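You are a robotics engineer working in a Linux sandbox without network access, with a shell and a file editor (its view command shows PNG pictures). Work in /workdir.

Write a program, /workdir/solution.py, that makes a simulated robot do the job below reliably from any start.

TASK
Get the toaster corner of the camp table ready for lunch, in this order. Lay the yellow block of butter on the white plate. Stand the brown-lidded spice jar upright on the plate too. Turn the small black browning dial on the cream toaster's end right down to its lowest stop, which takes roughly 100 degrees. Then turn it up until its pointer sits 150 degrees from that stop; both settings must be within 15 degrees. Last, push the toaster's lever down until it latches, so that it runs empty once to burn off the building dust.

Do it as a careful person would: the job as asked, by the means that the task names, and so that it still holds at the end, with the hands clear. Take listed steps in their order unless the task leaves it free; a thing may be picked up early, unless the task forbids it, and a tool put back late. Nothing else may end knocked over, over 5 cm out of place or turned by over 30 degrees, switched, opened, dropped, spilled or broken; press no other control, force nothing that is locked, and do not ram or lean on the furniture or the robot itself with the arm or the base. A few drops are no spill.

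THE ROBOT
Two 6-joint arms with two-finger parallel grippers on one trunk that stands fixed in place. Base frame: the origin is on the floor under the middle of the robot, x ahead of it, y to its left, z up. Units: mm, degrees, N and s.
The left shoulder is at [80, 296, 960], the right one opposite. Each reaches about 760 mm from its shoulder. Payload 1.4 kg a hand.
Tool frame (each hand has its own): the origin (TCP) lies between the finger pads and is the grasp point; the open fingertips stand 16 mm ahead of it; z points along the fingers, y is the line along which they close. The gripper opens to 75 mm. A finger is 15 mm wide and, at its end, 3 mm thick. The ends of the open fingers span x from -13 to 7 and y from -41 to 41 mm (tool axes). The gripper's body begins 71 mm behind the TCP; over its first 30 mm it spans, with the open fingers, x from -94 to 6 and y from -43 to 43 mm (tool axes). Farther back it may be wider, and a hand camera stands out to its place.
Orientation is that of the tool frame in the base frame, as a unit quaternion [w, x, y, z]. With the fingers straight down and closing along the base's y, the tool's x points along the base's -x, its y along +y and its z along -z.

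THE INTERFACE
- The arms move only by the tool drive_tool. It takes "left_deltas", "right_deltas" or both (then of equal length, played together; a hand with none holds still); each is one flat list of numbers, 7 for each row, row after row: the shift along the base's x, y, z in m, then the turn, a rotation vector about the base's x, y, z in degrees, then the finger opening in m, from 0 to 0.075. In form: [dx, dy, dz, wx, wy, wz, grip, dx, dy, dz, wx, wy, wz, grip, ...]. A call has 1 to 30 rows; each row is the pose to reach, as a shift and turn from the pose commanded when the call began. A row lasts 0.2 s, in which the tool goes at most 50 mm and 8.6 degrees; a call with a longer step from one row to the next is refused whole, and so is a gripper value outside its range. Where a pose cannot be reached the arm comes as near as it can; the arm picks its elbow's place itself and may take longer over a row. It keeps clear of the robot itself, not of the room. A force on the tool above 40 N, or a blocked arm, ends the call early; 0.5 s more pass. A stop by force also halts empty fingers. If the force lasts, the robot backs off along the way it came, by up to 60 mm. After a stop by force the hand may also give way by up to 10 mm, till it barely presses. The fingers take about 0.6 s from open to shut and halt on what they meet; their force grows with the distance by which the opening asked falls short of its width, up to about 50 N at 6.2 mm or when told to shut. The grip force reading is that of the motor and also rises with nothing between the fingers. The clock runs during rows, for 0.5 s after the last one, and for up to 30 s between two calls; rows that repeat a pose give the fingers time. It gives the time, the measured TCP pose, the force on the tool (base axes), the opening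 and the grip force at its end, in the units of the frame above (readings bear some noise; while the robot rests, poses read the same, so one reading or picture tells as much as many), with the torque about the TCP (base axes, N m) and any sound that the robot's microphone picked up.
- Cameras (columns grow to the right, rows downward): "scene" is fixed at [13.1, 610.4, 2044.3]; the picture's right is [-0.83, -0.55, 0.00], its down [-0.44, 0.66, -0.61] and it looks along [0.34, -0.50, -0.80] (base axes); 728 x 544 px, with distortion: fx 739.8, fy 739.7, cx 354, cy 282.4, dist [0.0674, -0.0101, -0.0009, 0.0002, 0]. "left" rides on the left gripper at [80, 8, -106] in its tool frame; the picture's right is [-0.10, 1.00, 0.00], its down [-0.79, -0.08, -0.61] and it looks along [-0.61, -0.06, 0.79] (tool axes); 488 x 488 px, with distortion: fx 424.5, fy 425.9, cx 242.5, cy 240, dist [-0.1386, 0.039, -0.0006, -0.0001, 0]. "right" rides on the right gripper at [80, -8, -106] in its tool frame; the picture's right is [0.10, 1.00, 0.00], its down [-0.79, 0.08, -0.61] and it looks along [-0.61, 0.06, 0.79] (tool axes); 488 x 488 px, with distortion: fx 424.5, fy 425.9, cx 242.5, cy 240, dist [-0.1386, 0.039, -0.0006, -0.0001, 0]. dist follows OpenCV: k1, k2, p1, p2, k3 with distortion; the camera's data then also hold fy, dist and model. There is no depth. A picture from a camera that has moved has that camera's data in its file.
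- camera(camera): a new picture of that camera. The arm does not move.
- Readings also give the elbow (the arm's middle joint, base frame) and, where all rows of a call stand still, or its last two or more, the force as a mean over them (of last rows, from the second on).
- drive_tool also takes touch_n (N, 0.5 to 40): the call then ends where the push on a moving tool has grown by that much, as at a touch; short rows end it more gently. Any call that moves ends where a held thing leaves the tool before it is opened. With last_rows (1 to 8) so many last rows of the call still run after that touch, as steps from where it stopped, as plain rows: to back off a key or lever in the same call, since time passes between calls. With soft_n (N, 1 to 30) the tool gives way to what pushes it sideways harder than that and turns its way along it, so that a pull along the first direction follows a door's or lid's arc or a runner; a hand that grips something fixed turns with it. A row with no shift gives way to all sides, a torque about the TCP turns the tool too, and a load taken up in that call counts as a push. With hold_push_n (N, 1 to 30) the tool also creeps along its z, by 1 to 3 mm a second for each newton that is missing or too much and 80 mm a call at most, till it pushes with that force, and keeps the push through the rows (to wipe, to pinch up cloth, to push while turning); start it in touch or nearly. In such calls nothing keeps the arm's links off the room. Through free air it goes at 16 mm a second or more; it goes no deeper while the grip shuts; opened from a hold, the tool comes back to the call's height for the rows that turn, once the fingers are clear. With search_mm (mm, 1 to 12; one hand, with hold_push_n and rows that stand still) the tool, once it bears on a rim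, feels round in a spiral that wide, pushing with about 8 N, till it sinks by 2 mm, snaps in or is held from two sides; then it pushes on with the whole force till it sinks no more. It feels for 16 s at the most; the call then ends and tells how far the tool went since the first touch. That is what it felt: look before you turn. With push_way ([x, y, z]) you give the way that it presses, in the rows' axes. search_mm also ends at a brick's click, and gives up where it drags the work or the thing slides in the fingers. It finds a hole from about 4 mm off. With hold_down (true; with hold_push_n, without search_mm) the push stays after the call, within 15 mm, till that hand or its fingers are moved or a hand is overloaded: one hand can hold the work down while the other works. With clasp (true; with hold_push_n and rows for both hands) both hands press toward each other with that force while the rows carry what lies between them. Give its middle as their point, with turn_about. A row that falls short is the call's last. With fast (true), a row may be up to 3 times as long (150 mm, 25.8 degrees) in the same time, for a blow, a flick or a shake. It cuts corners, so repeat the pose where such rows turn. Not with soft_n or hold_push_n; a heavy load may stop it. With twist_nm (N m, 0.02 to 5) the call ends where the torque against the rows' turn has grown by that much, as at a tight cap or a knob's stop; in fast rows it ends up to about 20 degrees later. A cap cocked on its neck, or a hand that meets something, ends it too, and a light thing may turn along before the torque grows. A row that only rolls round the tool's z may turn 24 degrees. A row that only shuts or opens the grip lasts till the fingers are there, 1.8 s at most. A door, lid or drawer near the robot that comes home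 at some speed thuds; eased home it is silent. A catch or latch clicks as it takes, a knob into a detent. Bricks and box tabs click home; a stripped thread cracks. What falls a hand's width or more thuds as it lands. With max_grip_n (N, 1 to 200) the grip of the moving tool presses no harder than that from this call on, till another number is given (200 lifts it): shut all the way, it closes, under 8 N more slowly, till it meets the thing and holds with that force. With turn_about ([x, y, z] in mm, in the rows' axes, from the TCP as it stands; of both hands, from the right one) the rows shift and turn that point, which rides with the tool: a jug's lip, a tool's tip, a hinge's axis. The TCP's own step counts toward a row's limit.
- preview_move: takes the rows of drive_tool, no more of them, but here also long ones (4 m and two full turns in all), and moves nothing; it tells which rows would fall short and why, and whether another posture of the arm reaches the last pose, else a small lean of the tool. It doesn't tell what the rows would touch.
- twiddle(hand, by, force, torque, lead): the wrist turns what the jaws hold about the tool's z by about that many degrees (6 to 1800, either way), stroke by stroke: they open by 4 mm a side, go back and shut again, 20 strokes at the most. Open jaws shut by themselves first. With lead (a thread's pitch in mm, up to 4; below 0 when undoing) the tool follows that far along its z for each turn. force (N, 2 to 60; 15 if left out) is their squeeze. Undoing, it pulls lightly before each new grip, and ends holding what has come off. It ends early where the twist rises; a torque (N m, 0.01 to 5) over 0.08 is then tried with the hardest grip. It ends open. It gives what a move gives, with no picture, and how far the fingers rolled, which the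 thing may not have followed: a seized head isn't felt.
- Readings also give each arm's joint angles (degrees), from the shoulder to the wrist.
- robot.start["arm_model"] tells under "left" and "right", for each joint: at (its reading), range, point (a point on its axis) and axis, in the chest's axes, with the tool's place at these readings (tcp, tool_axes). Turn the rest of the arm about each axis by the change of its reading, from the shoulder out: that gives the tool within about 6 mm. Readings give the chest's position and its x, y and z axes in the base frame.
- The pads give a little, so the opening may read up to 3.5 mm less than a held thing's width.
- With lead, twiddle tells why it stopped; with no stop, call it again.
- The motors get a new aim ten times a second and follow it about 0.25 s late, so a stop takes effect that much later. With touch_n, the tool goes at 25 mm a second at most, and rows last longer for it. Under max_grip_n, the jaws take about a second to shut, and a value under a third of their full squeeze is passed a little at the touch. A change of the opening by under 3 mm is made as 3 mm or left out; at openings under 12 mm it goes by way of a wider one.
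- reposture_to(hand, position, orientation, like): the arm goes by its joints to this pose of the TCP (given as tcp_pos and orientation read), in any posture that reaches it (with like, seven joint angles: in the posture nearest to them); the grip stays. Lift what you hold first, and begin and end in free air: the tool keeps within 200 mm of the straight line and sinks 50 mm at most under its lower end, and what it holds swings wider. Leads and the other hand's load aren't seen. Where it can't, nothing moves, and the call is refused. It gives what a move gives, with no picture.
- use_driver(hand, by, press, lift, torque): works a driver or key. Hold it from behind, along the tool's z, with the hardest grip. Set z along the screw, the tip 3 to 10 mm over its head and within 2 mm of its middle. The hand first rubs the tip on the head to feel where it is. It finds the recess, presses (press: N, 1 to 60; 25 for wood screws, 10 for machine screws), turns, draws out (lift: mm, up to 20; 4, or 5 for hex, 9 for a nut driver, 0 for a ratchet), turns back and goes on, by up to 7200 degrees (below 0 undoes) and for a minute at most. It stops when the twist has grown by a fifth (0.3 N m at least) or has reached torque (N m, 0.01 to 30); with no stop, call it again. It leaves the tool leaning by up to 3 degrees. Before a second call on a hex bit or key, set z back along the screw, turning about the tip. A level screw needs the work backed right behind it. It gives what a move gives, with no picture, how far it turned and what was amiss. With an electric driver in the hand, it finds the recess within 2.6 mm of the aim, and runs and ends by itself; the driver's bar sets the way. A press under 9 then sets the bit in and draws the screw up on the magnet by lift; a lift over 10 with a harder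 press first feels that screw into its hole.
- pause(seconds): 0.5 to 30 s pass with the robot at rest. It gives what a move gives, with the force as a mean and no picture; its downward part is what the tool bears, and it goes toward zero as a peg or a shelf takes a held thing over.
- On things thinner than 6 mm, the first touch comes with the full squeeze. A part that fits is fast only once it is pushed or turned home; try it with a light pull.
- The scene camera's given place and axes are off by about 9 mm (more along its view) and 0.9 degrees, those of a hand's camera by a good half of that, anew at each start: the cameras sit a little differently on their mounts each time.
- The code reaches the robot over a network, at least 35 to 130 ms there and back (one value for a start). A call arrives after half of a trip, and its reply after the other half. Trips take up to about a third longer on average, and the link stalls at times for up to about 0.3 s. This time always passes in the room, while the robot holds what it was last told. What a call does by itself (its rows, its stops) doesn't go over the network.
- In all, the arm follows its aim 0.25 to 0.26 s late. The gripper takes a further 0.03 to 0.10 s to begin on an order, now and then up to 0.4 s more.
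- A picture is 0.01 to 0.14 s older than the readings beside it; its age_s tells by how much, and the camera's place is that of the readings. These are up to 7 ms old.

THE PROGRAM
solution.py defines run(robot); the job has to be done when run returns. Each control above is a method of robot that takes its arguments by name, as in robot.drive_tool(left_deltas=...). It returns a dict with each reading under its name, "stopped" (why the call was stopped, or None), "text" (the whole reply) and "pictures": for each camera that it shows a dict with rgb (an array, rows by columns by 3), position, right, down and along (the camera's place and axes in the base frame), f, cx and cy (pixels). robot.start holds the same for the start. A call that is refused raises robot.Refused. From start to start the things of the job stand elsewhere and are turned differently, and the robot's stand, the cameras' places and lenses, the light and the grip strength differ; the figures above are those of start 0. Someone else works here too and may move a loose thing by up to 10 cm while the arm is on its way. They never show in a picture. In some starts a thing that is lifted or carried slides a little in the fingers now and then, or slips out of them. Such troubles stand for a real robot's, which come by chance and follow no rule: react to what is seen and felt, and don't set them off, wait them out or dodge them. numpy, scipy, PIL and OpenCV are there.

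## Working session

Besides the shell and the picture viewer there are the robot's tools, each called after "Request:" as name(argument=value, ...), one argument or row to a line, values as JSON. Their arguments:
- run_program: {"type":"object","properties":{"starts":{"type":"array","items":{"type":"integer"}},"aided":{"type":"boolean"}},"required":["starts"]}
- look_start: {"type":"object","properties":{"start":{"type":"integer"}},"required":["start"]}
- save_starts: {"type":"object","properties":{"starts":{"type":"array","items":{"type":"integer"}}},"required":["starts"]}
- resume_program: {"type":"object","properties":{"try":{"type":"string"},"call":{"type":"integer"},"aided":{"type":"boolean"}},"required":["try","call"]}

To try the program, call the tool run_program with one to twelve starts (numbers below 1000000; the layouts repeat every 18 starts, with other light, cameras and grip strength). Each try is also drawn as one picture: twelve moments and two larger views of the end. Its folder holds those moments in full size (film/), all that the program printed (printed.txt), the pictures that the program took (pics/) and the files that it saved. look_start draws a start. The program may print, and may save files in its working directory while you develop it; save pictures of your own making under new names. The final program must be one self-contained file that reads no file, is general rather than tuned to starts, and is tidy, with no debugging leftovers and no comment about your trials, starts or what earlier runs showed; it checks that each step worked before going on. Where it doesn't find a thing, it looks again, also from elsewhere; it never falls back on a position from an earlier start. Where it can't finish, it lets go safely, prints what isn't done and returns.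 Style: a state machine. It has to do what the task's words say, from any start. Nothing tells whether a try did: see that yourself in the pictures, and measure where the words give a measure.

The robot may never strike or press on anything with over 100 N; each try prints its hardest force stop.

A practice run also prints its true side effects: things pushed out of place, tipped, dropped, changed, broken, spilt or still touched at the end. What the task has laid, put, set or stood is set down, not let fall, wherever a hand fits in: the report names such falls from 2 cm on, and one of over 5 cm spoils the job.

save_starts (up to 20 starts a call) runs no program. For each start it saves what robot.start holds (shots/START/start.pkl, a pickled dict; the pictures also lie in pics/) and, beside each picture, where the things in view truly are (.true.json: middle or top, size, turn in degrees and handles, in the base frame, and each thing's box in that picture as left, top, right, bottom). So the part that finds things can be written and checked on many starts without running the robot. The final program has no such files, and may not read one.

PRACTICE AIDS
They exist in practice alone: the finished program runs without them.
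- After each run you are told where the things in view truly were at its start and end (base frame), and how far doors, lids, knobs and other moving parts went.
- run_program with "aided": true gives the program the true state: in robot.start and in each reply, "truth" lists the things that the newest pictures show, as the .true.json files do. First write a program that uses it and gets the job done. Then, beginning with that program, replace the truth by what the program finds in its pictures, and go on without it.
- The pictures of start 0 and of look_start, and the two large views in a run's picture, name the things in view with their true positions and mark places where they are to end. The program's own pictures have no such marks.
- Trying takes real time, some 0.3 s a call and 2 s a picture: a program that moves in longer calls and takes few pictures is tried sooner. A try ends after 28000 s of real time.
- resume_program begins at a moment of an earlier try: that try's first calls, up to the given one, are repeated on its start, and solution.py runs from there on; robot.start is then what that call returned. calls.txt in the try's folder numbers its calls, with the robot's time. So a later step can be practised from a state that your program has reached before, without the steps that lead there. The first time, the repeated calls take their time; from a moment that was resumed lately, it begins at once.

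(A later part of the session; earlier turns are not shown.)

```bash
cd /workdir && cat src/10_head.py src/20_vision.py
```

```text
"""Gets the toaster corner ready: butter and spice jar onto the plate, dial set, lever latched.

The scene camera tells roughly where things are. The hand cameras, calibrated on their own
fingertips, guide the last stretch of each move. Units are mm and degrees, in the base frame.
"""
from contextlib import suppress
from dataclasses import dataclass
from enum import Enum, auto
from functools import cached_property
from itertools import islice, product

import cv2
import numpy as np
from scipy.spatial.transform import Rotation

# ---------------------------------------------------------------------------- geometry

X, Y, Z = np.eye(3)
norm = np.linalg.norm


def turn(vector):
    """The rotation matrix of a rotation vector in degrees; also of a stack of them."""
    vector = np.array(vector, float)
    matrices = Rotation.from_rotvec(vector.reshape(-1, 3), degrees=True).as_matrix()
    return matrices.reshape(vector.shape + (3,))


def turn_vector(matrix):
    return Rotation.from_matrix(np.array(matrix)).as_rotvec(degrees=True)


def about(axis, angle):
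    return turn(np.multiply.outer(angle, axis))


def wrap(angle, period=360.0):
    return (angle + period / 2) % period - period / 2


def bearing(vector):
    return np.degrees(np.arctan2(vector[..., 1], vector[..., 0]))


def lattice(*ranges):
    """All points of a grid, from one list of values for each axis."""
    return np.stack(np.meshgrid(*ranges, indexing="ij"), -1).reshape(-1, len(ranges)).astype(float)


def span(reach, step):
    return np.arange(-(reach // step), reach // step + 1) * step


class Pose:
    """A rigid frame, or a stack of them."""

    def __init__(self, p=(0, 0, 0), R=np.eye(3)):
        shape = np.broadcast_shapes(np.shape(p)[:-1], np.shape(R)[:-2])
        self.p, self.R = p + np.zeros(shape + (3,)), R + np.zeros(shape + (3, 3))

    def __call__(self, points):
        return np.asarray(points) @ self.R.swapaxes(-1, -2) + self.p[..., None, :]

    def __mul__(self, other):
        return Pose((self.R @ other.p[..., None])[..., 0] + self.p, self.R @ other.R)

    def __getitem__(self, index):
        index = index if isinstance(index, tuple) else (index,)
        return Pose(self.p[(*index, slice(None))], self.R[(*index, slice(None), slice(None))])

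    def inverse(self):
        return Pose(R=self.R.swapaxes(-1, -2)) * Pose(-self.p)

    def shifted(self, shift):
        return Pose(self.p + shift, self.R)

    def backed(self, distance):
        """Drawn back along its own z."""
        return self.shifted(-distance * self.R[..., 2])

    def nudged(self, step):
        """Shifted by step[:3] and turned about its own origin by step[3:]."""
        return Pose(self.p + step[..., :3], turn(step[..., 3:]) @ self.R)

    def step_to(self, other):
        return np.concatenate([other.p - self.p, turn_vector(other.R @ self.R.swapaxes(-1, -2))], -1)

    @property
    def yaw(self):
        return bearing(self.R[..., 0])


def line(*poses, pace=15.0):
    """Poses along straight legs through the given ones, about pace mm or pace / 5 degrees apart."""
    legs = []
    for start, end in zip(poses, poses[1:]):
        step = start.step_to(end)
        count = int(max(norm(step[:3]), 5 * norm(step[3:])) / pace) + 1
        legs.append(start.nudged(np.linspace(step / count, step, count)))
    return Pose(np.vstack([leg.p for leg in legs]), np.vstack([leg.R for leg in legs]))


def pointing(heading, pitch):
    """The hand's orientation with the fingers pitched down from level and closing sideways."""
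    return about(Z, heading) @ about(Y, np.add(pitch, 90.0))


def box(low, high, bevel=0.0):
    """The corners of a box, with its edges bevelled."""
    low, high = np.array(low, float), np.array(high, float)
    insets = bevel * (1 - np.eye(3)) if bevel else [np.zeros(3)]
    return np.array([c for d in insets for c in product(*zip(low + d, high - d))])


def drum(axis, rings, centre=(0, 0, 0), count=28):
    """Points on a round body about a coordinate axis; rings are (place on the axis, radius)."""
    a = np.arange(count) * 2 * np.pi / count
    points = np.vstack([np.c_[np.full(count, h), r * np.cos(a), r * np.sin(a)] for h, r in rings])
    return np.roll(points, axis, axis=1) + centre


@dataclass(frozen=True)
class Solid:
    """A box from low to high; with two coordinates, a ring about z from (radius, z) to (radius, z)."""
    low: tuple
    high: tuple
    rounding: float = 0.0

    def distance(self, points):
        if len(self.low) == 2:
            points = np.stack([np.hypot(points[..., 0], points[..., 1]), points[..., 2]], -1)
        gaps = np.maximum(self.low - points, points - self.high) + self.rounding
        return norm(np.maximum(gaps, 0), axis=-1) + np.minimum(gaps.max(-1), 0) - self.rounding


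# ---------------------------------------------------------------------------- the things

@dataclass(frozen=True, eq=False)
class Model:
    """Convex parts that stand out from their surroundings in one of a View's colour maps."""
    parts: list
    colour: str
    contrast: float     # a clear edge has at least this step in the colour map
    margin: float       # how far inside and outside the outline the coarse search looks
    agreement: tuple = (0.65, 0.65)     # the share of the outline in sight that must lie on edges, near and far

    @cached_property
    def middle(self):
        return np.vstack(self.parts).mean(0)


@dataclass(frozen=True, eq=False)
class Thing:
    """Its frame has z up and its origin on the table: under its middle, or under the toaster's dial."""
    name: str
    model: Model
    solids: list
    yaws: tuple = (0,)          # the turns that look different
    grips: Pose = None          # the ways to hold it
    spare_grips: Pose = None    # poorer ways, by its top, an end or askew, just to get it to a better place
    width: float = 0.0          # between the fingers
    squeeze: float = 0.0        # N
    closings: tuple = (0.0,)    # the openings to try in turn; fingers told to shut would dent a soft thing
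    skim: float = 0.0           # how high it is carried over the bare table
    skin: np.ndarray = None     # points on its surface that must clear other things
    marking: str = "bright"     # the colour map in which a slide between the fingers shows


TABLE_Z = 880.0
WORK_AREA = lattice(range(280, 780, 5), range(-340, 340, 5), [TABLE_Z])
WELL_HEIGHT, WELL_RADIUS = 6.0, 75.0
PLATE_PROFILE = (80, 92, 129, 130), (WELL_HEIGHT, 16, 25, 0)    # its height at these distances from its middle
DIAL = Pose((0, 0, 38))
DIAL_DEPTH, DIAL_WIDTH = 10.3, 23.0
LEVER_KNOB = Solid((-27.3, 13.5, 152.4), (-5.0, 46.5, 162.0))
LEVER_TRAVEL = 76.0

PANEL_PARTS = [drum(0, [(-DIAL_DEPTH, 10.2), (1 - DIAL_DEPTH, 11.2), (0, 11.5)], DIAL.p),
               drum(0, [(-3.7, 5.6), (-3, 6.3), (0, 6.3)], DIAL.p + 60 * Y),
               box((-1.1, 26.5, 72.3), (-1, 33.5, 150))]
LEVER_PART = box(LEVER_KNOB.low, LEVER_KNOB.high, bevel=1.8)
SLOT_PARTS = [box((51.2, y, 189.9), (216.5, y + 30, 190)) for y in (-12.6, 43.2)]
TOASTER_END = Model(PANEL_PARTS + [LEVER_PART], "dark", 0.3, 3.0)
PANEL = Model(PANEL_PARTS, "dark", 0.3, 3.0)

CASE = Solid((0, -55, -30), (270, 115, 190), rounding=28.0)
MICROWAVE = Solid((-275, 350, 0), (200, 900, 278))
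MICROWAVE_CONTROLS = Solid((-320, 385, 50), (-270, 900, 230))
COUNTER = Solid((-330, -1500, -400), (600, -290, 35))
TABLE_EDGE = -275.0     # from the toaster's end
LID = drum(2, [(85.5, 18.6), (101, 18.6), (102.5, 17.2)])
JAR_SKIN = drum(2, [(height, 21.5) for height in (0, 25, 50, 75, 103)], count=12)
LYING = Pose((-94, 0, 21.5), about(Y, 90.0))    # the jar's frame in that of the fallen jar, which is under its lid


def grips_at(places, headings, pitches):
    place, heading, pitch = lattice(range(len(places)), headings, pitches).T
    return Pose(np.array(places, float)[place.astype(int)], pointing(heading, pitch))


LYING_GRIPS = grips_at([(-37, 0, 25)], [*span(20, 10), *(180 + span(20, 10))], (40, 45, 50, 55, 60, 70))
TABLE = Thing("table", None, [Solid((-300, -1000, -400), (600, 1000, 0))])
FURNITURE = Thing("furniture", None, [MICROWAVE, MICROWAVE_CONTROLS, COUNTER])
TOASTER = Thing("toaster", Model(SLOT_PARTS + [LEVER_PART], "dark", 0.5, 5.0, (0.5, 0.5)), [CASE], yaws=(-6, 0, 6))
LEVER = Thing("lever", Model([LEVER_PART], "dark", 0.3, 3.0), [LEVER_KNOB])
PLATE = Thing("plate", Model([drum(2, [(23, 134), (25, 134)], count=72)], "bright", 0.06, 6.0, (0.5, 0.5)),
              [Solid((-100, 0), (100, WELL_HEIGHT)), Solid((84, 0), (135, 18)), Solid((105, 0), (135, 25))])
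BUTTER = Thing("butter", Model([box((-50, -27.5, 0), (50, 27.5, 36), bevel=2.2)], "yellow", 0.12, 5.0, (0.4, 0.4)),
               [Solid((-50, -27.5, 0), (50, 27.5, 36))], yaws=tuple(range(-90, 90, 10)),
               grips=grips_at([(x, 0, 25) for x in (-9, 0, 9)], (0, 180), (40, 45, 50, 57, 65, 75, 87)),
               spare_grips=grips_at([(0, 0, 43.5), (-28, 0, 25), (0, 0, 25), (28, 0, 25)], (-20, 0, 20, 160, 180, 200),
                                    (36, 40, 45, 50, 57, 65, 75, 87)),
               width=55.0, squeeze=6.0, closings=tuple(np.linspace(53, 49, 9)), skim=20.0,
               skin=lattice(span(50, 12.5), span(27.5, 13.75), (0, 36)), marking="yellow")
JAR = Thing("jar", Model([LID], "brown", 0.12, 4.0, (0.45, 0.7)), [Solid((-21.5, 0), (21.5, 103))],
            grips=grips_at([(0, 0, 50), (0, 0, 58)], range(0, 360, 15), (30, 35, 40, 50, 60, 75)),
            width=43.0, squeeze=25.0, skim=5.0, skin=JAR_SKIN)
FALLEN_JAR = Thing("fallen jar", Model([LYING(LID)], "brown", 0.12, 4.0, (0.35, 0.45)),
                   [Solid((-94, -21.5, 0), (9, 21.5, 43), rounding=10.0)], yaws=tuple(range(0, 180, 20)),
                   grips=LYING_GRIPS[LYING_GRIPS.R[:, 0, 2] < 0.6],     # from lower down its body hides its lid
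                   width=43.0, squeeze=25.0, skim=20.0, skin=LYING(JAR_SKIN))
JARS = JAR, FALLEN_JAR

# Points of a finger in the tool frame, as (x, distance from the pad's face, z).
FINGERTIP = [(7, 0, 16), (7, 2.8, 16), (-4.1, 0, 16), (-4.1, 2.8, 16), (5.6, 0, -6), (5.6, 8, -6), (-22.3, 0, -6)]
FINGER_ROOT = [(6, 0, -3), (6, 8, -3), (-21, 0, -3), (-97, 0, -49), (-97, 0, -86), (7, 0, -86), (7, 30, -62)]


def finger_pair(points, opening):
    return [(np.array(points, float) + opening / 2 * Y) * [1, side, 1] for side in (1, -1)]


# ---------------------------------------------------------------------------- seeing

ROUGHLY = (30, 30, 10, 0.7, 0.7, 15)    # how far a fit may shift and turn a thing that lies on the table


def sample(image, pixels):
    """The image's values at rows of sub-pixel places; nan outside it."""
    return cv2.remap(image, np.asarray(pixels, np.float32), None, cv2.INTER_LINEAR,
                     borderMode=cv2.BORDER_CONSTANT, borderValue=np.nan)


def camera_of(picture):
    u, _, vt = np.linalg.svd(np.c_[picture["right"], picture["down"], picture["along"]])
    return Pose(picture["position"], u @ vt)


class View:
    """One picture, seen from a camera pose and balanced on a given white or else on the table top."""

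    def __init__(self, picture, camera, white=None):
        self.camera = camera
        self.focal = np.array([picture["f"], picture.get("fy", picture["f"])])
        self.centre = np.array([picture["cx"], picture["cy"]])
        self.lens = picture.get("dist", np.zeros(5))
        rgb = cv2.GaussianBlur(np.asarray(picture["rgb"], np.float32), (0, 0), 0.7)
        self.white = self._table_colour(rgb) if white is None else white
        self.rgb = rgb / self.white
        self.hidden = np.zeros(rgb.shape[:2], np.uint8)
        self.screens = {}   # things that may hide the one sought, with their poses in its frame
        self.grazing = False

    def can_place(self, thing):
        """Whether it tells where such a thing lies; a grazing view misleads about the small ones."""
        return not (self.grazing and thing.grips)

    def project(self, points):
        q = (points - self.camera.p) @ self.camera.R
        depth = np.maximum(q[..., 2], 1.0)
        x, y = q[..., 0] / depth, q[..., 1] / depth
        r2 = np.minimum(x * x + y * y, 1.5)
        k1, k2, p1, p2, k3 = self.lens
        gain = 1 + r2 * (k1 + r2 * (k2 + r2 * k3))
        return np.stack([x * gain + 2 * p1 * x * y + p2 * (r2 + 2 * x * x),
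                         y * gain + 2 * p2 * x * y + p1 * (r2 + 2 * y * y)], -1) * self.focal + self.centre

    def _table_colour(self, rgb):
        spots = self.project(lattice(np.arange(380, 900, 6), np.arange(-270, 270, 6), [TABLE_Z]))
        spots = spots[((spots > 0) & (spots < np.array(rgb.shape[1::-1]) - 1)).all(1)].astype(int)
        for colours in (rgb[spots[:, 1], spots[:, 0]], rgb[::4, ::4].reshape(-1, 3)):
            pale = colours[(colours.min(1) > 0.62 * colours.max(1)) & (colours.mean(1) > 90)]
            if len(pale) > 300:
                level = pale.mean(1, keepdims=True)
                return np.median(pale / level, axis=0) * np.median(level)
        return np.full(3, 170, np.float32)

    def hide(self, bodies):
        """Leaves what lies behind these convex bodies out of all fits."""
        for points in bodies:
            hull = cv2.convexHull(self.project(points).astype(np.int32))
            cv2.fillConvexPoly(self.hidden, hull, 1)
            cv2.polylines(self.hidden, [hull], True, 1, 5)

    @cached_property
    def colours(self):
        r, g, b = cv2.split(self.rgb)
        return {"bright": (r + g + b) / 3, "dark": -(r + g + b) / 3, "brown": 1.6 * (r - g - 0.15 * b),
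                "yellow": (g - b - abs(r - g)) / (np.maximum(r, g) + 0.15)}

    def colour(self, name):
        return np.where(self.hidden, np.nan, self.colours[name]).astype(np.float32)

    def outline(self, model, pose, spacing):
        """Unscreened points along the model's silhouette, in its own frame, and their normals in the picture."""
        points, tangents = [], []
        for part in model.parts:
            pixels = self.project(pose(part))
            first = cv2.convexHull(pixels.astype(np.float32), returnPoints=False)[:, 0]
            second = np.roll(first, -1)
            marks = np.r_[0, np.cumsum(norm(pixels[second] - pixels[first], axis=1) + 1e-6)]
            count = int(np.clip(marks[-1] / spacing, 16, 600 / spacing))
            places = np.interp((np.arange(count) + 0.5) * marks[-1] / count, marks, np.arange(len(marks)))
            side = places.astype(int)
            tangents.append(part[second[side]] - part[first[side]])
            points.append(part[first[side]] + tangents[-1] * (places - side)[:, None])
        points, tangents = np.vstack(points), np.vstack(tangents)
        rays = points + np.multiply.outer(np.linspace(0.08, 0.7, 16), pose.inverse()([self.camera.p]) - points)
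        clear = distance_to(self.screens, rays).min(0) > 4
        points, tangents = points[clear], tangents[clear]
        run = self.project(pose(points + 0.01 * tangents)) - self.project(pose(points))
        return points, run[:, ::-1] * [1, -1] / (norm(run, axis=1, keepdims=True) + 1e-9)

    def search(self, model, places, turns):
        """For the turns that come into question, the poses at those places where the outline shows most contrast."""
        image, found = self.colour(model.colour), {}
        for R in turns:
            points, normals = self.outline(model, Pose(np.median(places, axis=0), R), 8.0)
            outward = model.margin * normals @ self.camera.R.T[:2]
            inside, outside = (sample(image, self.project(places[:, None] + points @ R.T + way * outward))
                               for way in (-1, 1))
            scores = np.nan_to_num(np.clip((inside - outside) / model.contrast, -1, 1.3)).mean(1)
            found[Pose(places[scores.argmax()], R)] = scores.max()
        return [pose for pose, score in found.items() if score > max(0.75 * max(found.values()), 0)]

    def edges(self, model, pose, reach):
        """Outline points in sight, their normals, and how far out the nearest clear edge lies (nan: none)."""
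        points, normals = self.outline(model, pose, 3.0)
        offsets = span(reach + 2, 0.5)
        rays = self.project(pose(points))[:, None] + normals[:, None] * offsets[:, None]
        profiles = sample(self.colour(model.colour), rays)
        in_sight = np.isfinite(profiles).all(1)
        steps, offsets = (profiles[:, :-6] - profiles[:, 6:])[in_sight], offsets[3:-3]
        crests = (steps[:, 1:-1] >= np.maximum(steps[:, :-2], steps[:, 2:])) * steps[:, 1:-1]
        peak = 1 + (crests * (1 - 0.5 * (offsets[1:-1] / reach) ** 2)).argmax(1)
        before, at, after = (steps[np.arange(len(steps)), peak + k] for k in (-1, 0, 1))
        clear = (at > 0.4 * model.contrast) & (at >= before) & (at >= after)
        distance = offsets[peak] + 0.25 * (before - after) / np.minimum(before - 2 * at + after, -1e-6)
        return points[in_sight], normals[in_sight], np.where(clear, distance, np.nan)

    def fit(self, model, prior, leeway, pull=1.5):
        """Draws the outline onto the edges; leeway is how far each of six freedoms may stray from prior."""
        scale = self.focal[0] / norm(prior.p - self.camera.p)
        stiffness, step = (1.5 / np.array(leeway, float)) ** 2, np.zeros(6)
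        for reach in np.round(np.linspace(max(pull * model.margin * scale, 4), 3, 6)):
            points, normals, distance = self.edges(model, prior.nudged(step), reach)
            clear = np.isfinite(distance)
            points, normals = points[clear], normals[clear]
            targets = self.project(prior.nudged(step)(points)) + normals * distance[clear, None]
            for _ in range(3):
                probes = prior.nudged(step + 0.01 * np.eye(7, 6, -1))
                offs = ((self.project(probes(points)) - targets) * normals).sum(-1)
                slopes = (offs[1:] - offs[0]) / 0.01
                weighted = slopes / (1 + (3 * offs[0] / reach) ** 2)
                step -= np.linalg.solve(weighted @ slopes.T + np.diag(stiffness), weighted @ offs[0] + stiffness * step)
        return prior.nudged(step)

    def match(self, model, pose):
        """The share of the outline that is in sight, and the share of that which lies on edges."""
        distance = self.edges(model, pose, 3.0)[2]
        return len(distance) / len(self.outline(model, pose, 3.0)[0]), (abs(distance) < 1.5).sum() / (len(distance) + 1)

    def confirm(self, model, roughs, leeway, in_sight):
        """The best fit from these rough poses, or None unless enough of its outline is in sight and lies on edges."""
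        best, best_merit = None, -np.inf
        for rough, (pull, bonus) in product(roughs, ((1.5, 0.1), (0.4, 0.0))):     # a glint can draw the wide fit
            pose = self.fit(model, rough, leeway, pull)
            seen, matched = self.match(model, pose)
            merit = matched - 0.3 * (1 - seen) - np.interp(norm(pose.p - self.camera.p), (200, 400), model.agreement)
            if merit + bonus > best_merit:
                best, best_merit = pose if seen >= in_sight and merit >= 0 else None, merit + bonus
        return best

    def find_near(self, model, expected, reach, leeway=ROUGHLY, yaws=(0,), depth=0.0):
        """Looks for the model near where it is expected: within reach across the view, and depth along it."""
        across = span(reach, max(0.7 * model.margin, reach / 25))
        places = expected.p + lattice(across, across, span(depth, 15)) @ self.camera.R.T
        return self.confirm(model, self.search(model, places, about(Z, yaws) @ expected.R), leeway, 0.35)

    def find_moved(self, model, former, reach):
        """Looks for the model within reach of where it was, at the same height."""
        across = span(reach, 0.7 * model.margin)
        places = former.p + lattice(across, across, [0])
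        return self.confirm(model, self.search(model, places, [former.R]), ROUGHLY, 0.3)

    def find_among(self, places, thing, leeway=ROUGHLY):
        """Looks for a thing at all these places; its pose is as the fit gives it, not set on the table."""
        if thing.grips:
            tint = cv2.dilate(np.nan_to_num(self.colour(thing.model.colour), nan=1.0), np.ones((7, 7)))
            places = places[sample(tint, self.project(places + thing.model.middle)[None])[0] > thing.model.contrast]
        roughs = self.search(thing.model, places, about(Z, thing.yaws)) if len(places) else []
        if thing is FALLEN_JAR:
            roughs, leeway = map(self.turned_to_body, roughs), (*leeway[:5], 2)
        return self.confirm(thing.model, roughs, leeway, 0.7 if thing in JARS else 0.45)

    def tie(self, model, pose):
        """Moves the camera until it sees the model at this pose, and tells whether it does."""
        for reach in (70, 15):
            seen = self.find_near(model, pose, reach, (40, 40, 25, 4, 4, 1))
            if seen is None:
                return False
            self.camera = pose * seen.inverse() * self.camera
        return True

    def turned_to_body(self, pose):
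        """The fallen jar's pose turned about its lid until its glass body covers the most edges."""
        edges = cv2.morphologyEx(self.colours["bright"], cv2.MORPH_GRADIENT, np.ones((3, 3)))
        edges = cv2.morphologyEx(np.where(self.hidden, 0, edges.clip(0, 0.18)), cv2.MORPH_CLOSE, np.ones((5, 5)))
        edges = cv2.GaussianBlur(edges, (0, 0), 3 * self.focal[0] / norm(pose.p - self.camera.p))
        body = LYING(drum(2, [(height, 17) for height in range(2, 80, 6)], count=8))
        poses = Pose(pose.p, about(Z, np.arange(0, 360, 2)))
        return poses[np.nan_to_num(sample(edges, self.project(poses(body)))).mean(1).argmax()]

    def slid_to(self, height, model, pose):
        """The pose moved along the line of sight until it stands upright at this height."""
        ray = pose([model.middle])[0] - self.camera.p
        middle = self.camera.p + ray * (height + model.middle[2] - self.camera.p[2]) / ray[2]
        upright = about(Z, pose.yaw)
        return Pose(middle - upright @ model.middle, upright)

    def pointer(self, toaster):
        """The angle of the dial's white mark, clockwise from the top as seen from outside, or None."""
        angles = np.arange(0, 360, 2.0)
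        mark = lattice([-DIAL_DEPTH], (-0.5, 0, 0.5), np.arange(4.0, 9.0, 0.5))
        spots = (toaster * DIAL * Pose(R=about(X, angles)))(mark)
        levels = np.nan_to_num(sample(self.colour("bright"), self.project(spots))).mean(1)
        floor = np.median(levels)
        if levels.max() - floor < 0.15:
            return None
        near = abs(wrap(angles - angles[levels.argmax()])) < 25
        weights = near * np.maximum(levels - (levels.max() + floor) / 2, 0)
        return bearing(weights @ about(Z, angles)[..., 0])
```

```bash
cd /workdir && cat src/30_arm.py
```

```text
# ---------------------------------------------------------------------------- the arms

SIDES = {"right": 1.0, "left": -1.0}
JOINT_RANGES = np.array([[-148, 173], [-88, 118], [2, 175], [-88, 88], [2, 178], [-110, 110]])
UPPER_ARM, FOREARM, FOREARM_BEND, WRIST_LINK = 264.0, 252.2, 13.76, 74.0
WRIST_TO_TCP = Pose((44, 0, 166.3))
JOINT_PLAY = np.array([0.17, 0.7, 0.5, 0.42, 0.27, 0.25])   # how far friction lets a joint trail its aim
JOINT_SOFTNESS = np.array([1, 1, 1, 8, 8, 8])   # how far the same torque bends each joint, relatively
ELBOW_JERK = 0.8        # the elbow sticks, then slips by about this much
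PARKED = np.array([0, -40, 128, 76, 90, 0.0])
LOOKOUT = np.array([0, -40, 104, 84, 90, 0.0])
SHRUG = np.array([0, -5, 0, 0, 0, 0.0])
WIDE, FULL_SQUEEZE = 75.0, 200
EMPTY_GAP = 20.0        # fingers closer than this hold neither the butter nor the jar
ROOM_GOOD, ROOM_ENOUGH = 11.0, 25.0

# The right hand with its camera as spheres in the tool frame: x, y, z, radius. The left one is its mirror image.
HAND = np.vstack([np.c_[lattice((-80, -44, -8), span(30, 30), [-80]), np.full(9, 15)],
                  np.c_[lattice([-44], [0], (-110, -140, -170, -195)), np.full(4, 31)],
                  [(85, -8, -115, 16), (55, -6, -117, 9), (25, -4, -117, 9)]])
# A finger's surface as (x, distance from the pad's face, z), from the tip back.
FINGER_SKIN = np.array([(7, 1.5, 16), (-4, 1.5, 16), (6, 0, -6), (6, 8, -6), (-22, 0, -6),
                        (6, 0, -30), (6, 16, -30), (-22, 12, -30), (-42, 0, -28), (-70, 0, -43), (-96, 0, -48),
                        *lattice((6, -20, -45, -70, -95), [23], (-50, -66))])
# Toward its tip a finger is placed more exactly than the rest of the arm, so its clearance counts for more.
FINGER_WEIGHTS = np.interp(FINGER_SKIN[:, 2], (-50, -6), (1.2, 2.5))
SHORTFALL = 8.0         # a stretched arm may end this far short of a pose
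MOST_ERROR = 12.0       # the readings are never off by more degrees than this
CONTACT_LAG = 16.0      # a hand that falls behind its aim by this much more has met something


def shoulder_of(side):
    return np.array([60, -300 * side, 960])


def links(side, joints):
    """The frames of the elbow, the forearm's end, the wrist centre and the TCP."""
    q1, q2, q3, q4, q5, q6 = np.moveaxis(joints, -1, 0)
    shoulder = Pose(shoulder_of(side), about(Z, side * q1)) * Pose(20 * X, about(Y, q2 - 90))
    elbow = shoulder * Pose(UPPER_ARM * X, about(Y, q3 - FOREARM_BEND))
    forearm = elbow * Pose(FOREARM * X, about(Y, q4 + FOREARM_BEND))
    wrist = forearm * Pose(WRIST_LINK * X)
    hand = wrist * Pose(R=pointing(side * (90 - q5), 0) @ about(Z, side * q6))
    return elbow, forearm, wrist, hand * WRIST_TO_TCP


def forward(side, joints):
    return links(side, joints)[-1]


def solve(side, tcp):
    """The joint angles for TCP poses, and how much reach is to spare (below zero: out of reach)."""
    wrist = (tcp * WRIST_TO_TCP.inverse()).p - shoulder_of(side)
    heading = bearing(wrist)
    R = about(Z, -heading) @ tcp.R
    pitch = np.arctan2(-R[..., 2, 2], R[..., 0, 2])
    swing = np.degrees(np.arcsin(np.clip(R[..., 1, 2], -1, 1)))
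    roll = bearing((about(Y, -90.0) @ about(Z, -swing) @ about(Y, -np.degrees(pitch)) @ R)[..., 0])
    out = np.hypot(wrist[..., 0], wrist[..., 1]) - 20 - WRIST_LINK * np.cos(pitch)
    down = -wrist[..., 2] - WRIST_LINK * np.sin(pitch)
    stretch = np.hypot(out, down)
    bend = np.arccos(np.clip((stretch ** 2 - UPPER_ARM ** 2 - FOREARM ** 2) / (2 * UPPER_ARM * FOREARM), -1, 1))
    lift = np.arctan2(down, out) - np.arctan2(FOREARM * np.sin(bend), UPPER_ARM + FOREARM * np.cos(bend))
    lift, bend, pitch = np.degrees([lift, bend, pitch])
    joints = np.stack([side * heading, lift + 90, bend + FOREARM_BEND, pitch - lift - bend - FOREARM_BEND,
                       90 - side * swing, side * roll], -1)
    to_stops = np.minimum(joints - JOINT_RANGES[:, 0], JOINT_RANGES[:, 1] - joints).min(-1)
    return joints, np.minimum(UPPER_ARM + FOREARM - stretch, 3 * to_stops)


def rises(side, joints):
    """How far a degree of each joint raises the fingertips."""
    heights = forward(side, joints[..., None, :] + 0.01 * np.eye(7, 6, -1))(FINGERTIP[:1])[..., 0, 2]
    return (heights[..., 1:] - heights[..., :1]) / 0.01


def joint_line(*stops):
    legs = [np.linspace(a, b, int(np.ceil(abs(b - a).sum() / 4.5)) + 1)[1:] for a, b in zip(stops, stops[1:])]
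    return np.vstack([*legs, stops[-1]])


def spheres(side, joints):
    """The arm and hand without the fingers, as centres and radii."""
    elbow, forearm, wrist, tcp = links(side, joints)
    centres = [elbow(lattice(np.linspace(0, FOREARM, 7), [0], [0])), forearm([40 * X]),
               wrist([0 * Z, 35 * Z, 70 * Z]), tcp(HAND[:, :3] * [1, side, 1])]
    return np.concatenate(centres, -2), np.r_[np.full(7, 42), np.full(4, 34), HAND[:, 3]]


def distance_to(world, points):
    """From each point to the nearest solid of the things in the world, a dict of their poses."""
    nearest = np.full(points.shape[:-1], np.inf)
    for thing, pose in world.items():
        local = (points - pose.p) @ pose.R
        for solid in thing.solids:
            nearest = np.minimum(nearest, solid.distance(local))
    return nearest


class Trouble(Exception):
    """A step went wrong; the state machine decides how to go on."""


class Arm:
    """One arm. Its methods take true poses; error is what the cameras found the readings to be off by."""

    def __init__(self, robot, name):
        self.robot, self.name, self.side = robot, name, SIDES[name]
        self.error = np.zeros(6)
        self.opening = WIDE
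        self.slack = np.zeros(6)        # where each joint's aim stands within its play
        self._take(robot.start)
        self.aim = self.joints
        self.given_mount = self.read.inverse() * camera_of(robot.start["pictures"][name])
        self.mount = None               # the camera's pose in the tool frame, once found
        self.white = None               # the table's colour in this camera's first, wide view

    def _take(self, reply):
        self.reply = reply
        w, x, y, z = reply[f"{self.name}_orientation"]
        self.read = Pose(reply[f"{self.name}_tcp_pos"], Rotation.from_quat([x, y, z, w]).as_matrix())

    @property
    def joints(self):
        return solve(self.side, self.read)[0]

    @property
    def strain(self):
        """How far the joints' aims lie beyond them, apart from their play: the mark of a load."""
        return self.aim - self.joints - self.slack

    @property
    def lag(self):
        """The same strain, as the shift and turn of the hand."""
        return self.read.step_to(forward(self.side, self.aim - self.slack))

    @property
    def pose(self):
        return self.read.nudged(self.error)

    @property
    def gap(self):
        return self.reply[f"{self.name}_opening"]

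    @property
    def squeeze(self):
        return self.reply[f"{self.name}_finger_force"]

    @property
    def is_empty(self):
        return self.gap < EMPTY_GAP or self.squeeze < 0.5

    def solve(self, poses):
        return solve(self.side, poses.nudged(-self.error))

    def room(self, joints, world, opening=WIDE, tips=True):
        """The clearance of the arm from the world at these joint angles, with or without the fingertips."""
        centres, radii = spheres(self.side, joints)
        first = 0 if tips else 2
        fingers = forward(self.side, joints).nudged(self.error)(np.vstack(finger_pair(FINGER_SKIN[first:], opening)))
        return np.minimum((distance_to(world, centres + self.error[:3]) - radii).min(-1),
                          (np.tile(FINGER_WEIGHTS[first:], 2) * distance_to(world, fingers)).min(-1))

    def rate(self, poses, world, opening=WIDE, tips=True, doubt=0.0):
        """For a stack of poses, the lesser of the reach to spare and the clearance beyond doubt."""
        joints, rating = self.solve(poses)
        within = rating > 0
        if within.any():
            rating[within] = np.minimum(rating[within], self.room(joints[within], world, opening, tips) - doubt)
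        return np.minimum(rating, ROOM_ENOUGH)

    def follow(self, path, more_strain=0.0, **options):
        """Drives the joints along a path, leading each by its play, its strain and any more that is foreseen."""
        path = np.atleast_2d(path)
        slacks, slack = [], self.slack
        for step in np.diff(path, axis=0, prepend=[self.joints]):
            slack = np.clip(slack + 6 * step, -JOINT_PLAY, JOINT_PLAY)
            slacks.append(slack)
        aims = path + slacks + self.strain + more_strain
        for first in range(0, len(path), 30):
            rows = forward(self.side, self.aim).step_to(forward(self.side, aims[first:first + 30]))
            rows = np.c_[rows[:, :3] / 1000, rows[:, 3:], np.full(len(rows), self.opening / 1000)]
            self._take(self.robot.drive_tool(**{f"{self.name}_deltas": rows.ravel().tolist()}, **options))
            if self.reply["stopped"]:
                self.aim, self.slack = self.joints, np.zeros(6)
                raise Trouble(f"the {self.name} arm was stopped: {self.reply['stopped']}")
            self.aim, self.slack = aims[first + len(rows) - 1], slacks[first + len(rows) - 1]

    def glide(self, *poses, pace=15.0, **options):
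        """Moves the hand along straight legs."""
        joints, spare = self.solve(line(self.pose, *poses, pace=pace))
        if spare[-1] < -SHORTFALL:
            raise Trouble(f"the {self.name} arm cannot reach there")
        self.follow(joints, **options)

    def settle(self, pose, within=3.0, most_lag=CONTACT_LAG, **options):
        """Goes to a pose and corrects until the readings agree with it, sparing the elbow small steps."""
        free = self.lag
        for _ in range(4):
            off = self.pose.step_to(pose)
            if norm(off[:3]) < within and norm(off[3:]) < 3:
                return
            if norm(off) > 10 or abs(self.solve(pose)[0] - self.joints)[2] > ELBOW_JERK:
                self.glide(pose, **options)
            else:
                slopes = self.read.step_to(forward(self.side, self.joints + 0.01 * np.diag([1, 1, 0, 1, 1, 1]))) / 0.01
                self.follow(self.joints + np.linalg.lstsq(slopes.T, off, rcond=0.01)[0])
            if norm((self.lag - free)[:3]) > most_lag:
                raise Trouble(f"the {self.name} hand has met something")

    def back_off(self, distance, rise=10.0):
        """Stops pressing and draws the hand back along its fingers and up; where that ends, the shoulder lifts it."""
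        joints, spare = self.solve(line(self.pose, self.pose.backed(distance).shifted(rise * Z), pace=10.0))
        path = np.vstack([[self.joints] * 2, joints[np.minimum.accumulate(spare) > 0]])
        if spare.min() <= 0:
            path = np.vstack([path, joint_line(path[-1], path[-1] + SHRUG)])
        self.follow(path, more_strain=-np.outer(np.minimum(np.arange(1, len(path) + 1) / 3, 1), self.strain))

    def set_fingers(self, opening, squeeze=None):
        self.opening = opening
        self.follow([self.joints] * (8 if squeeze else 2), max_grip_n=squeeze or FULL_SQUEEZE)

    def grasp(self, thing):
        """Closes the fingers on a thing, a little farther each time, until they hold it."""
        for closing in thing.closings:
            with suppress(Trouble):     # a light first touch can read as a loss; the squeeze tells
                self.set_fingers(closing, thing.squeeze)
            if self.squeeze > 0.6 * thing.squeeze:
                break
            self.set_fingers(WIDE)
        if abs(self.gap - thing.width) > 7:
            raise Trouble(f"the {thing.name} is not gripped: the fingers are {self.gap:.0f} mm apart")

    def view(self):
        """A new picture from the hand's camera, with the fingers left out."""
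        picture = self.robot.camera(camera=self.name)["pictures"][self.name]
        self.read = camera_of(picture) * self.given_mount.inverse()
        if self.mount is None and self.gap > 60:
            self.mount = self._find_mount(View(picture, self.pose * self.given_mount, self.white))
        view = View(picture, self.pose * (self.mount or self.given_mount), self.white)
        self.white = view.white
        view.hide(self.pose(part) for points in (FINGERTIP, FINGER_ROOT) for part in finger_pair(points, self.gap))
        return view

    def _find_mount(self, view):
        tips = Model(finger_pair(FINGERTIP, self.gap), "dark", 0.25, 1.5)
        places = self.pose.p + lattice(span(15, 1), span(15, 1), span(15, 3)) @ view.camera.R.T
        rough, *_ = view.search(tips, places, [self.pose.R]) or [self.pose]
        hand = view.fit(tips, rough, (4, 4, 4, 0.4, 0.4, 0.4))
        view.hide(hand(part) for part in finger_pair(FINGER_ROOT, self.gap))
        return hand.inverse() * view.camera if view.match(tips, hand)[1] > 0.85 else None

    def imprint(self, colour):
        """The edges across the strip of a new picture that shows what lies between the fingers."""
        view = self.view()
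        column = int(view.project(self.pose.p)[0])
        image = cv2.GaussianBlur(view.colours[colour], (0, 0), 3)
        return np.diff(image[:int(0.8 * len(image)), column - 35:column + 35], axis=0)

    def error_from(self, seen, true):
        """What the readings are off by, if the hand's camera saw a thing at one pose which truly has another."""
        return self.read.step_to(true * seen.inverse() * self.pose)

    def bodies(self):
        """Convex bodies that cover the arm and its fingers."""
        centres, radii = spheres(self.side, self.joints)
        ball = drum(2, [(-1, 0.5), (0, 1.15), (1, 0.5)], count=8)
        return ([centre + self.error[:3] + (radius + 10) * ball for centre, radius in zip(centres, radii)]
                + [self.pose(np.vstack(finger_pair(FINGER_SKIN, self.gap + 10)))])

    def way(self, start, goal, world):
        """A path of joint angles that keeps about as clear of the world as its ends do, or None."""
        ends = np.array([start, goal])
        start_room, goal_room = self.room(ends, world, self.opening)
        wanted = min(start_room - 2, max(goal_room - 2, 0), ROOM_ENOUGH)
        best, best_room = None, min(wanted, ROOM_GOOD) - 1
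        for via in sorted([goal, *self.waypoints(ends)], key=lambda via: abs(ends - via).sum().round(3)):
            path = joint_line(start, via, goal)
            room = self.room(path, world, self.opening).min()
            if room >= wanted:
                return path
            if room > best_room:
                best, best_room = path, room
        return best

    def waypoints(self, ends):
        """Postures that are drawn in, raised or swung to the robot's middle from the ends and middle of a way."""
        out, up = lattice((0, -50, -110, -180), (0, 50, 110)).T
        inner = ends[:, 0].max()
        for joints in (*ends, ends.mean(0), PARKED):
            for heading in {joints[0], inner, inner + 12}:
                tcp = forward(self.side, np.r_[heading, joints[1:]])
                vias, spare = solve(self.side, tcp.shifted(np.c_[out, 0 * out, up] @ about(Z, self.side * heading).T))
                yield from vias[spare > 10]

    def travel(self, goal, world):
        """Takes the empty hand to these joint angles, clear of the world."""
        path = self.way(self.joints, goal, world)
        if path is None:
            raise Trouble(f"the {self.name} arm finds no clear way")
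        self.aim = self.joints + self.slack + np.clip(self.strain, -1, 1)   # a free hand bears no load
        self.follow(path)
```

```bash
cd /workdir && cat src/40_plan.py
```

```text
# ---------------------------------------------------------------------------- planning

HOVER = 75.0            # how far back from a grip the hand stops to look
CARRY_HEIGHT = 42.0     # of a thing's foot above the table, to cross the plate's rim
TIP_GAP = 1.5           # between the fingertips and the case, at the dial
DIAL_OPENING = 38.0
LEVER_SPOT = np.array([-14.5, 30.0, 162.0])     # where the lever is pressed
BUTTER_OFFSET = 28.0    # from the middle of the plate, to leave room for the jar


def without(world, thing):
    return {other: pose for other, pose in world.items() if other is not thing}


@dataclass
class Transfer:
    """Which arm takes a thing where, with what grip (the hand's pose in the thing's frame)."""
    arm: Arm
    thing: Thing
    grip: Pose
    goal: Pose
    rating: float               # the least room on the way, or reach to spare
    sequel: "Transfer" = None   # the second leg of a relay


def rating_of(plan):
    return plan.rating if plan else 0.0


def squared(thing, grips):
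    """The grips once the closing fingers have turned a long thing square to themselves."""
    skew = 0.0 if thing is JAR else wrap(bearing(grips.R[..., 1]) - 90, 180)
    return Pose(grips.p, about(Z, -skew) @ grips.R)


def raised(thing, poses, height):
    """The poses with the thing's lowest point at this height above the table."""
    return poses.shifted((TABLE_Z + height - poses(thing.skin)[..., 2:].min(-2)) * Z)


def resting(plate, thing, pose):
    """The pose tilted about the thing's seen part, and raised or lowered, until it rests on the table or the plate."""
    pivot = pose([thing.model.middle])[0]
    tilts = lattice(span(24, 2), span(24, 2), [0])
    poses = Pose(pivot, turn(tilts)) * pose.shifted(-pivot)
    points = poses(thing.skin)
    ground = TABLE_Z + np.interp(norm(points[..., :2] - plate.p[:2], axis=-1), *PLATE_PROFILE)
    lifts = (ground - points[..., 2]).max(-1)
    lowest = (points[..., 2].mean(-1) + lifts + 0.07 * norm(tilts, axis=1)).argmin()
    return poses[lowest].shifted(lifts[lowest] * Z)


def edge_risk(world, poses):
    """How much too near the table's front edge these places are for a thing that may topple."""
    return np.maximum(TABLE_EDGE + 150 - (world[TABLE].inverse() * poses).p[..., 0], 0)


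def carry_way(arm, world, thing, grip, start, goal):
    """The best way for a held thing: its rating, a part that skims the table, and a raised part up to the goal."""
    rest = without(world, thing)

    def rate(way):
        room = distance_to(without(rest, TABLE), way(thing.skin)).min(-1)
        return np.minimum(arm.rate(way * grip, rest, thing.width), 1.5 * room)

    across = np.cross(Z, goal.p - start.p) / max(norm(goal.p - start.p), 1.0)
    best = -np.inf, None, None
    for aside in (0, 45, -45, 90, -90, 140, -140):
        way = line(start, start, start.nudged(start.step_to(goal) / 2).shifted(aside * across), goal, pace=25.0)
        low = raised(thing, way, thing.skim)
        room = np.minimum.accumulate(rate(low))
        count = (room > np.clip(room[0] - 2, 0, ROOM_GOOD + 4)).sum()
        gate = max(count - 1, 0)
        floor = 0.0 if count else start(thing.skin)[:, 2].min() - TABLE_Z
        for height in (thing.skim, CARRY_HEIGHT, 70.0, 130.0):
            high = raised(thing, way[gate:], max(height, floor))
            rating = min(rate(high).min(), room[gate] if count else np.inf)
            rating -= 0.02 * abs(aside) + max(0.02 * height, 0.2 * (height - CARRY_HEIGHT))
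            if thing is JAR and height > thing.skim:
                rating -= 0.06 * edge_risk(world, high[0])
            if rating > best[0]:
                best = rating, low[:count], high
            if rating > ROOM_GOOD:
                break
        if best[0] > ROOM_ENOUGH - 4:
            break
    return best


def rate_holds(arm, world, poses, grips):
    """For each pose of a thing and each grip, the room that the arm has on its way in."""
    hands = poses[..., None] * grips
    rating = arm.rate(hands, world)
    for back in np.linspace(0, HOVER, 4)[1:]:
        usable = rating > 0
        rating[usable] = np.minimum(rating[usable], arm.rate(hands[usable].backed(back), world, doubt=back / 15))
    return rating


def rate_transfer(plan, world):
    """The least room that a transfer and its sequel leave, from the way in to the way out."""
    arm, thing, start = plan.arm, plan.thing, world[plan.thing]
    hold = squared(thing, plan.grip)
    rating = min(rate_holds(arm, world, start, plan.grip[None])[0],
                 rate_holds(arm, without(world, thing), plan.goal, hold[None])[0],
                 carry_way(arm, world, thing, hold, start * plan.grip * hold.inverse(), plan.goal)[0] + 4)
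    return min(rating, rate_transfer(plan.sequel, {**world, thing: plan.goal})) if plan.sequel else rating


def plan_transfer(arms, world, thing, all_grips, goals, merits, plan_sequel=None):
    """The transfer to one of the goals that leaves the most room, or None; merits rank the goals."""
    if not len(merits):
        return None
    start, options = world[thing], []
    merits = merits - 0.03 * norm(start.step_to(goals)[:, 3:], axis=1)
    for arm in arms:
        pick = rate_holds(arm, world, start, all_grips)
        grips, pick = all_grips[pick > 0], pick[pick > 0]
        if len(pick):
            holds = squared(thing, grips)
            place = rate_holds(arm, without(world, thing), goals, holds)
            rating = np.minimum(pick, place)
            strays = norm(grips.p - thing.grips.p.min(0) * Z, axis=1) + 0.4 * norm(grips.step_to(holds), axis=1)
            bonus = 0.1 * (pick + place) - 0.5 * strays - 3 * grips.R[:, 2, 2] + merits[:, None]
            for k, g in enumerate(np.where(rating > 0, rating + bonus, -np.inf).argmax(1)):
                if rating[k, g] > 0:
                    options.append((Transfer(arm, thing, grips[g], goals[k], rating[k, g]), bonus[k, g]))
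    best, best_score = None, -np.inf
    for plan, bonus in sorted(options, key=lambda option: -option[0].rating - option[1])[:30]:
        needed = max(best_score - bonus, 0)
        if plan.rating > needed:
            plan.rating = rate_transfer(plan, world)
        if plan.rating > needed and plan_sequel:
            plan.sequel = plan_sequel({**world, thing: plan.goal})
            plan.rating = min(plan.rating, rating_of(plan.sequel))
        if plan.rating > needed:
            best, best_score = plan, plan.rating + bonus
            if plan.sequel and plan.rating > ROOM_GOOD + 2:
                break
    return best


def table_goals(world, thing, posture=Pose()):
    """Free poses for a thing on the table, and their merits."""
    x, y, yaw = lattice((-225, -180, -135, -90), range(-190, 111, 50), range(0, 360, 20)).T
    spots = world[TABLE] * Pose(np.c_[x, y, 0 * x], about(Z, yaw)) * posture
    outlines = spots(thing.skin) * [1, 1, 0] + (TABLE_Z + 24) * Z
    spots = spots[distance_to(without(world, thing), outlines).min(-1) > 20]
    ways = norm(spots.p - world[thing].p, axis=1) + 2 * norm(spots.p - world[PLATE].p, axis=1)
    return spots, -0.015 * ways - (0.0 if thing is BUTTER else 0.06) * edge_risk(world, spots)


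def proper_goals(world, thing):
    """Poses where a thing belongs, and their merits: in the plate's well, or for the fallen jar upright."""
    well = world[PLATE].p + WELL_HEIGHT * Z
    if thing is FALLEN_JAR:
        return table_goals(world, thing, LYING.inverse())
    if thing is JAR:
        return Pose(roomiest_spot(world)[0], about(Z, np.arange(0, 360, 15))), np.zeros(24)
    yaw, side = lattice(range(0, 360, 10), (-1, 1)).T
    turns = about(Z, yaw)
    away = side[:, None] * turns[..., 1]
    to_jar = world[JAR].p - well
    return Pose(well + BUTTER_OFFSET * away, turns), -4 * away @ to_jar / max(norm(to_jar), 1.0)


def plan_route(arms, world, thing, goals, merits):
    """A transfer to one of the goals, or to a spot on the table from where it goes on with more room, or None."""
    rest, grips = without(world, thing), thing.grips
    direct = plan_transfer(arms, world, thing, grips, goals, merits)
    if rating_of(direct) > ROOM_GOOD:
        return direct
    spots, nearness = table_goals(world, thing)
    places = np.array([rate_holds(arm, rest, goals, squared(thing, grips)) for arm in arms])
    onward = np.max([np.minimum(rate_holds(arm, rest, spots, grips), place.max(0)).max(1)
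                     for arm, place in zip(arms, places)], axis=0)
    needed = rating_of(direct) + 3
    good, within = onward > needed, places.max((0, 2)) > needed
    for first_grips in filter(None, (grips, thing.spare_grips)):
        relay = plan_transfer(arms, world, thing, first_grips, spots[good], (0.7 * onward + nearness)[good],
                              lambda world: plan_transfer(arms, world, thing, grips, goals[within], merits[within]))
        if max(rating_of(relay), rating_of(direct)) > 3:
            break
    return relay if rating_of(relay) > needed or not direct else direct


def plan_next(arms, world, thing):
    """The next transfer that gets a thing toward where it belongs, or None. It may take the jar out of the way."""
    goals = proper_goals(world, thing)
    plan = plan_route(arms, world, thing, *goals)
    if thing is not BUTTER or rating_of(plan) > ROOM_GOOD:
        return plan
    needed = rating_of(plan) + 3
    unhindered = plan_route(arms, without(world, JAR), thing, *goals)
    if rating_of(unhindered) < needed:
        return plan
    spots, nearness = table_goals(world, JAR)
    ratings = {place: rate_transfer(unhindered, {**world, JAR: Pose(place)}) for place in set(map(tuple, spots.p))}
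    rating = np.array([ratings[tuple(place)] for place in spots.p])
    clearing = plan_transfer(arms, world, JAR, JAR.grips, spots[rating > needed], (rating + nearness)[rating > needed])
    return clearing if rating_of(clearing) > needed else plan


def plan_look(arms, world, point):
    """An arm and a pose of its hand from which its camera looks down on a point."""
    heading, pitch = lattice(span(60, 15), range(45, 80, 10)).T
    hands = Pose(point, pointing(heading, pitch)) * Pose((35, 0, -150))
    ratings = np.array([arm.rate(hands, world) for arm in arms])
    which, best = np.unravel_index((ratings + 0.2 * pitch - 0.03 * abs(heading - 20)).argmax(), ratings.shape)
    return arms[which], hands[best]


def roomiest_spot(world):
    """The place in the plate's well that is farthest from the rim and, more so, from the butter, and how far."""
    offsets = lattice(span(56, 4), span(56, 4), [0])
    spots = world[PLATE].p + WELL_HEIGHT * Z + offsets
    free = np.minimum(distance_to({BUTTER: world[BUTTER]}, spots + 15 * Z) - 9, WELL_RADIUS - norm(offsets, axis=1))
    return spots[free.argmax()], free.max()


def dial_hold(toaster, tilt, swing):
    """The hand at the dial, tilted off its axis and swung about it, the fingertips just short of the case."""
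    R = pointing(0, tilt)
    hold = Pose((-TIP_GAP, 0, -4) - R @ FINGERTIP[2], R)
    return toaster * DIAL * Pose(R=about(X, swing)) * hold


def plan_strokes(arms, world):
    """The arm, the tilt and the range of swings that turn the dial farthest in one stroke, or None."""
    toaster, swings = world[TOASTER], span(90, 2.5)
    best, best_score = None, -np.inf
    for arm, tilt in product(arms, range(20, 56, 2)):
        hands = dial_hold(toaster, tilt, swings)
        rating = np.minimum(arm.rate(hands, world, DIAL_OPENING, tips=False), arm.solve(hands)[1] / 2)
        for room, merit in (0, -6), (2, 2), (4, 4), (6, 6), (8, 8), (11, 11):
            free = swings[rating > room]
            for run in np.split(free, np.flatnonzero(np.diff(free) > 3) + 1):
                score = np.interp(len(run), (6, 11, 19), (0, 20, 27)) + merit - 0.1 * tilt
                if len(run) > 5 and score > best_score:
                    best, best_score = (arm, tilt, run[0], run[-1]), score
    return best


def plan_push(arms, world):
    """The arm, its pose for a look at the toaster's end and that with its fingertips on the lever, or None."""
    toaster = world[TOASTER]
    heading, pitch = lattice(span(40, 5), np.arange(5, 41, 2.5)).T
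    R = pointing(heading, pitch)
    hands = toaster * Pose(LEVER_SPOT - R @ FINGERTIP[0], R)
    forearm = WRIST_TO_TCP.shifted(WRIST_LINK * Z)
    looks = hands.shifted(8 * Z) * forearm.inverse() * Pose(R=about(Y, 20.0)) * forearm
    ways = hands[:, None].shifted(np.outer(np.linspace(-LEVER_TRAVEL, 8, 5), Z))
    ratings = np.array([np.minimum(arm.rate(ways, without(world, LEVER), 0.0, tips=False).min(1),
                                   arm.rate(looks, world, doubt=5.0)) for arm in arms])
    which, best = np.unravel_index((ratings - 0.1 * abs(heading) + 0.2 * pitch).argmax(), ratings.shape)
    return (arms[which], looks[best], hands[best]) if ratings[which, best] > 0 else None
```

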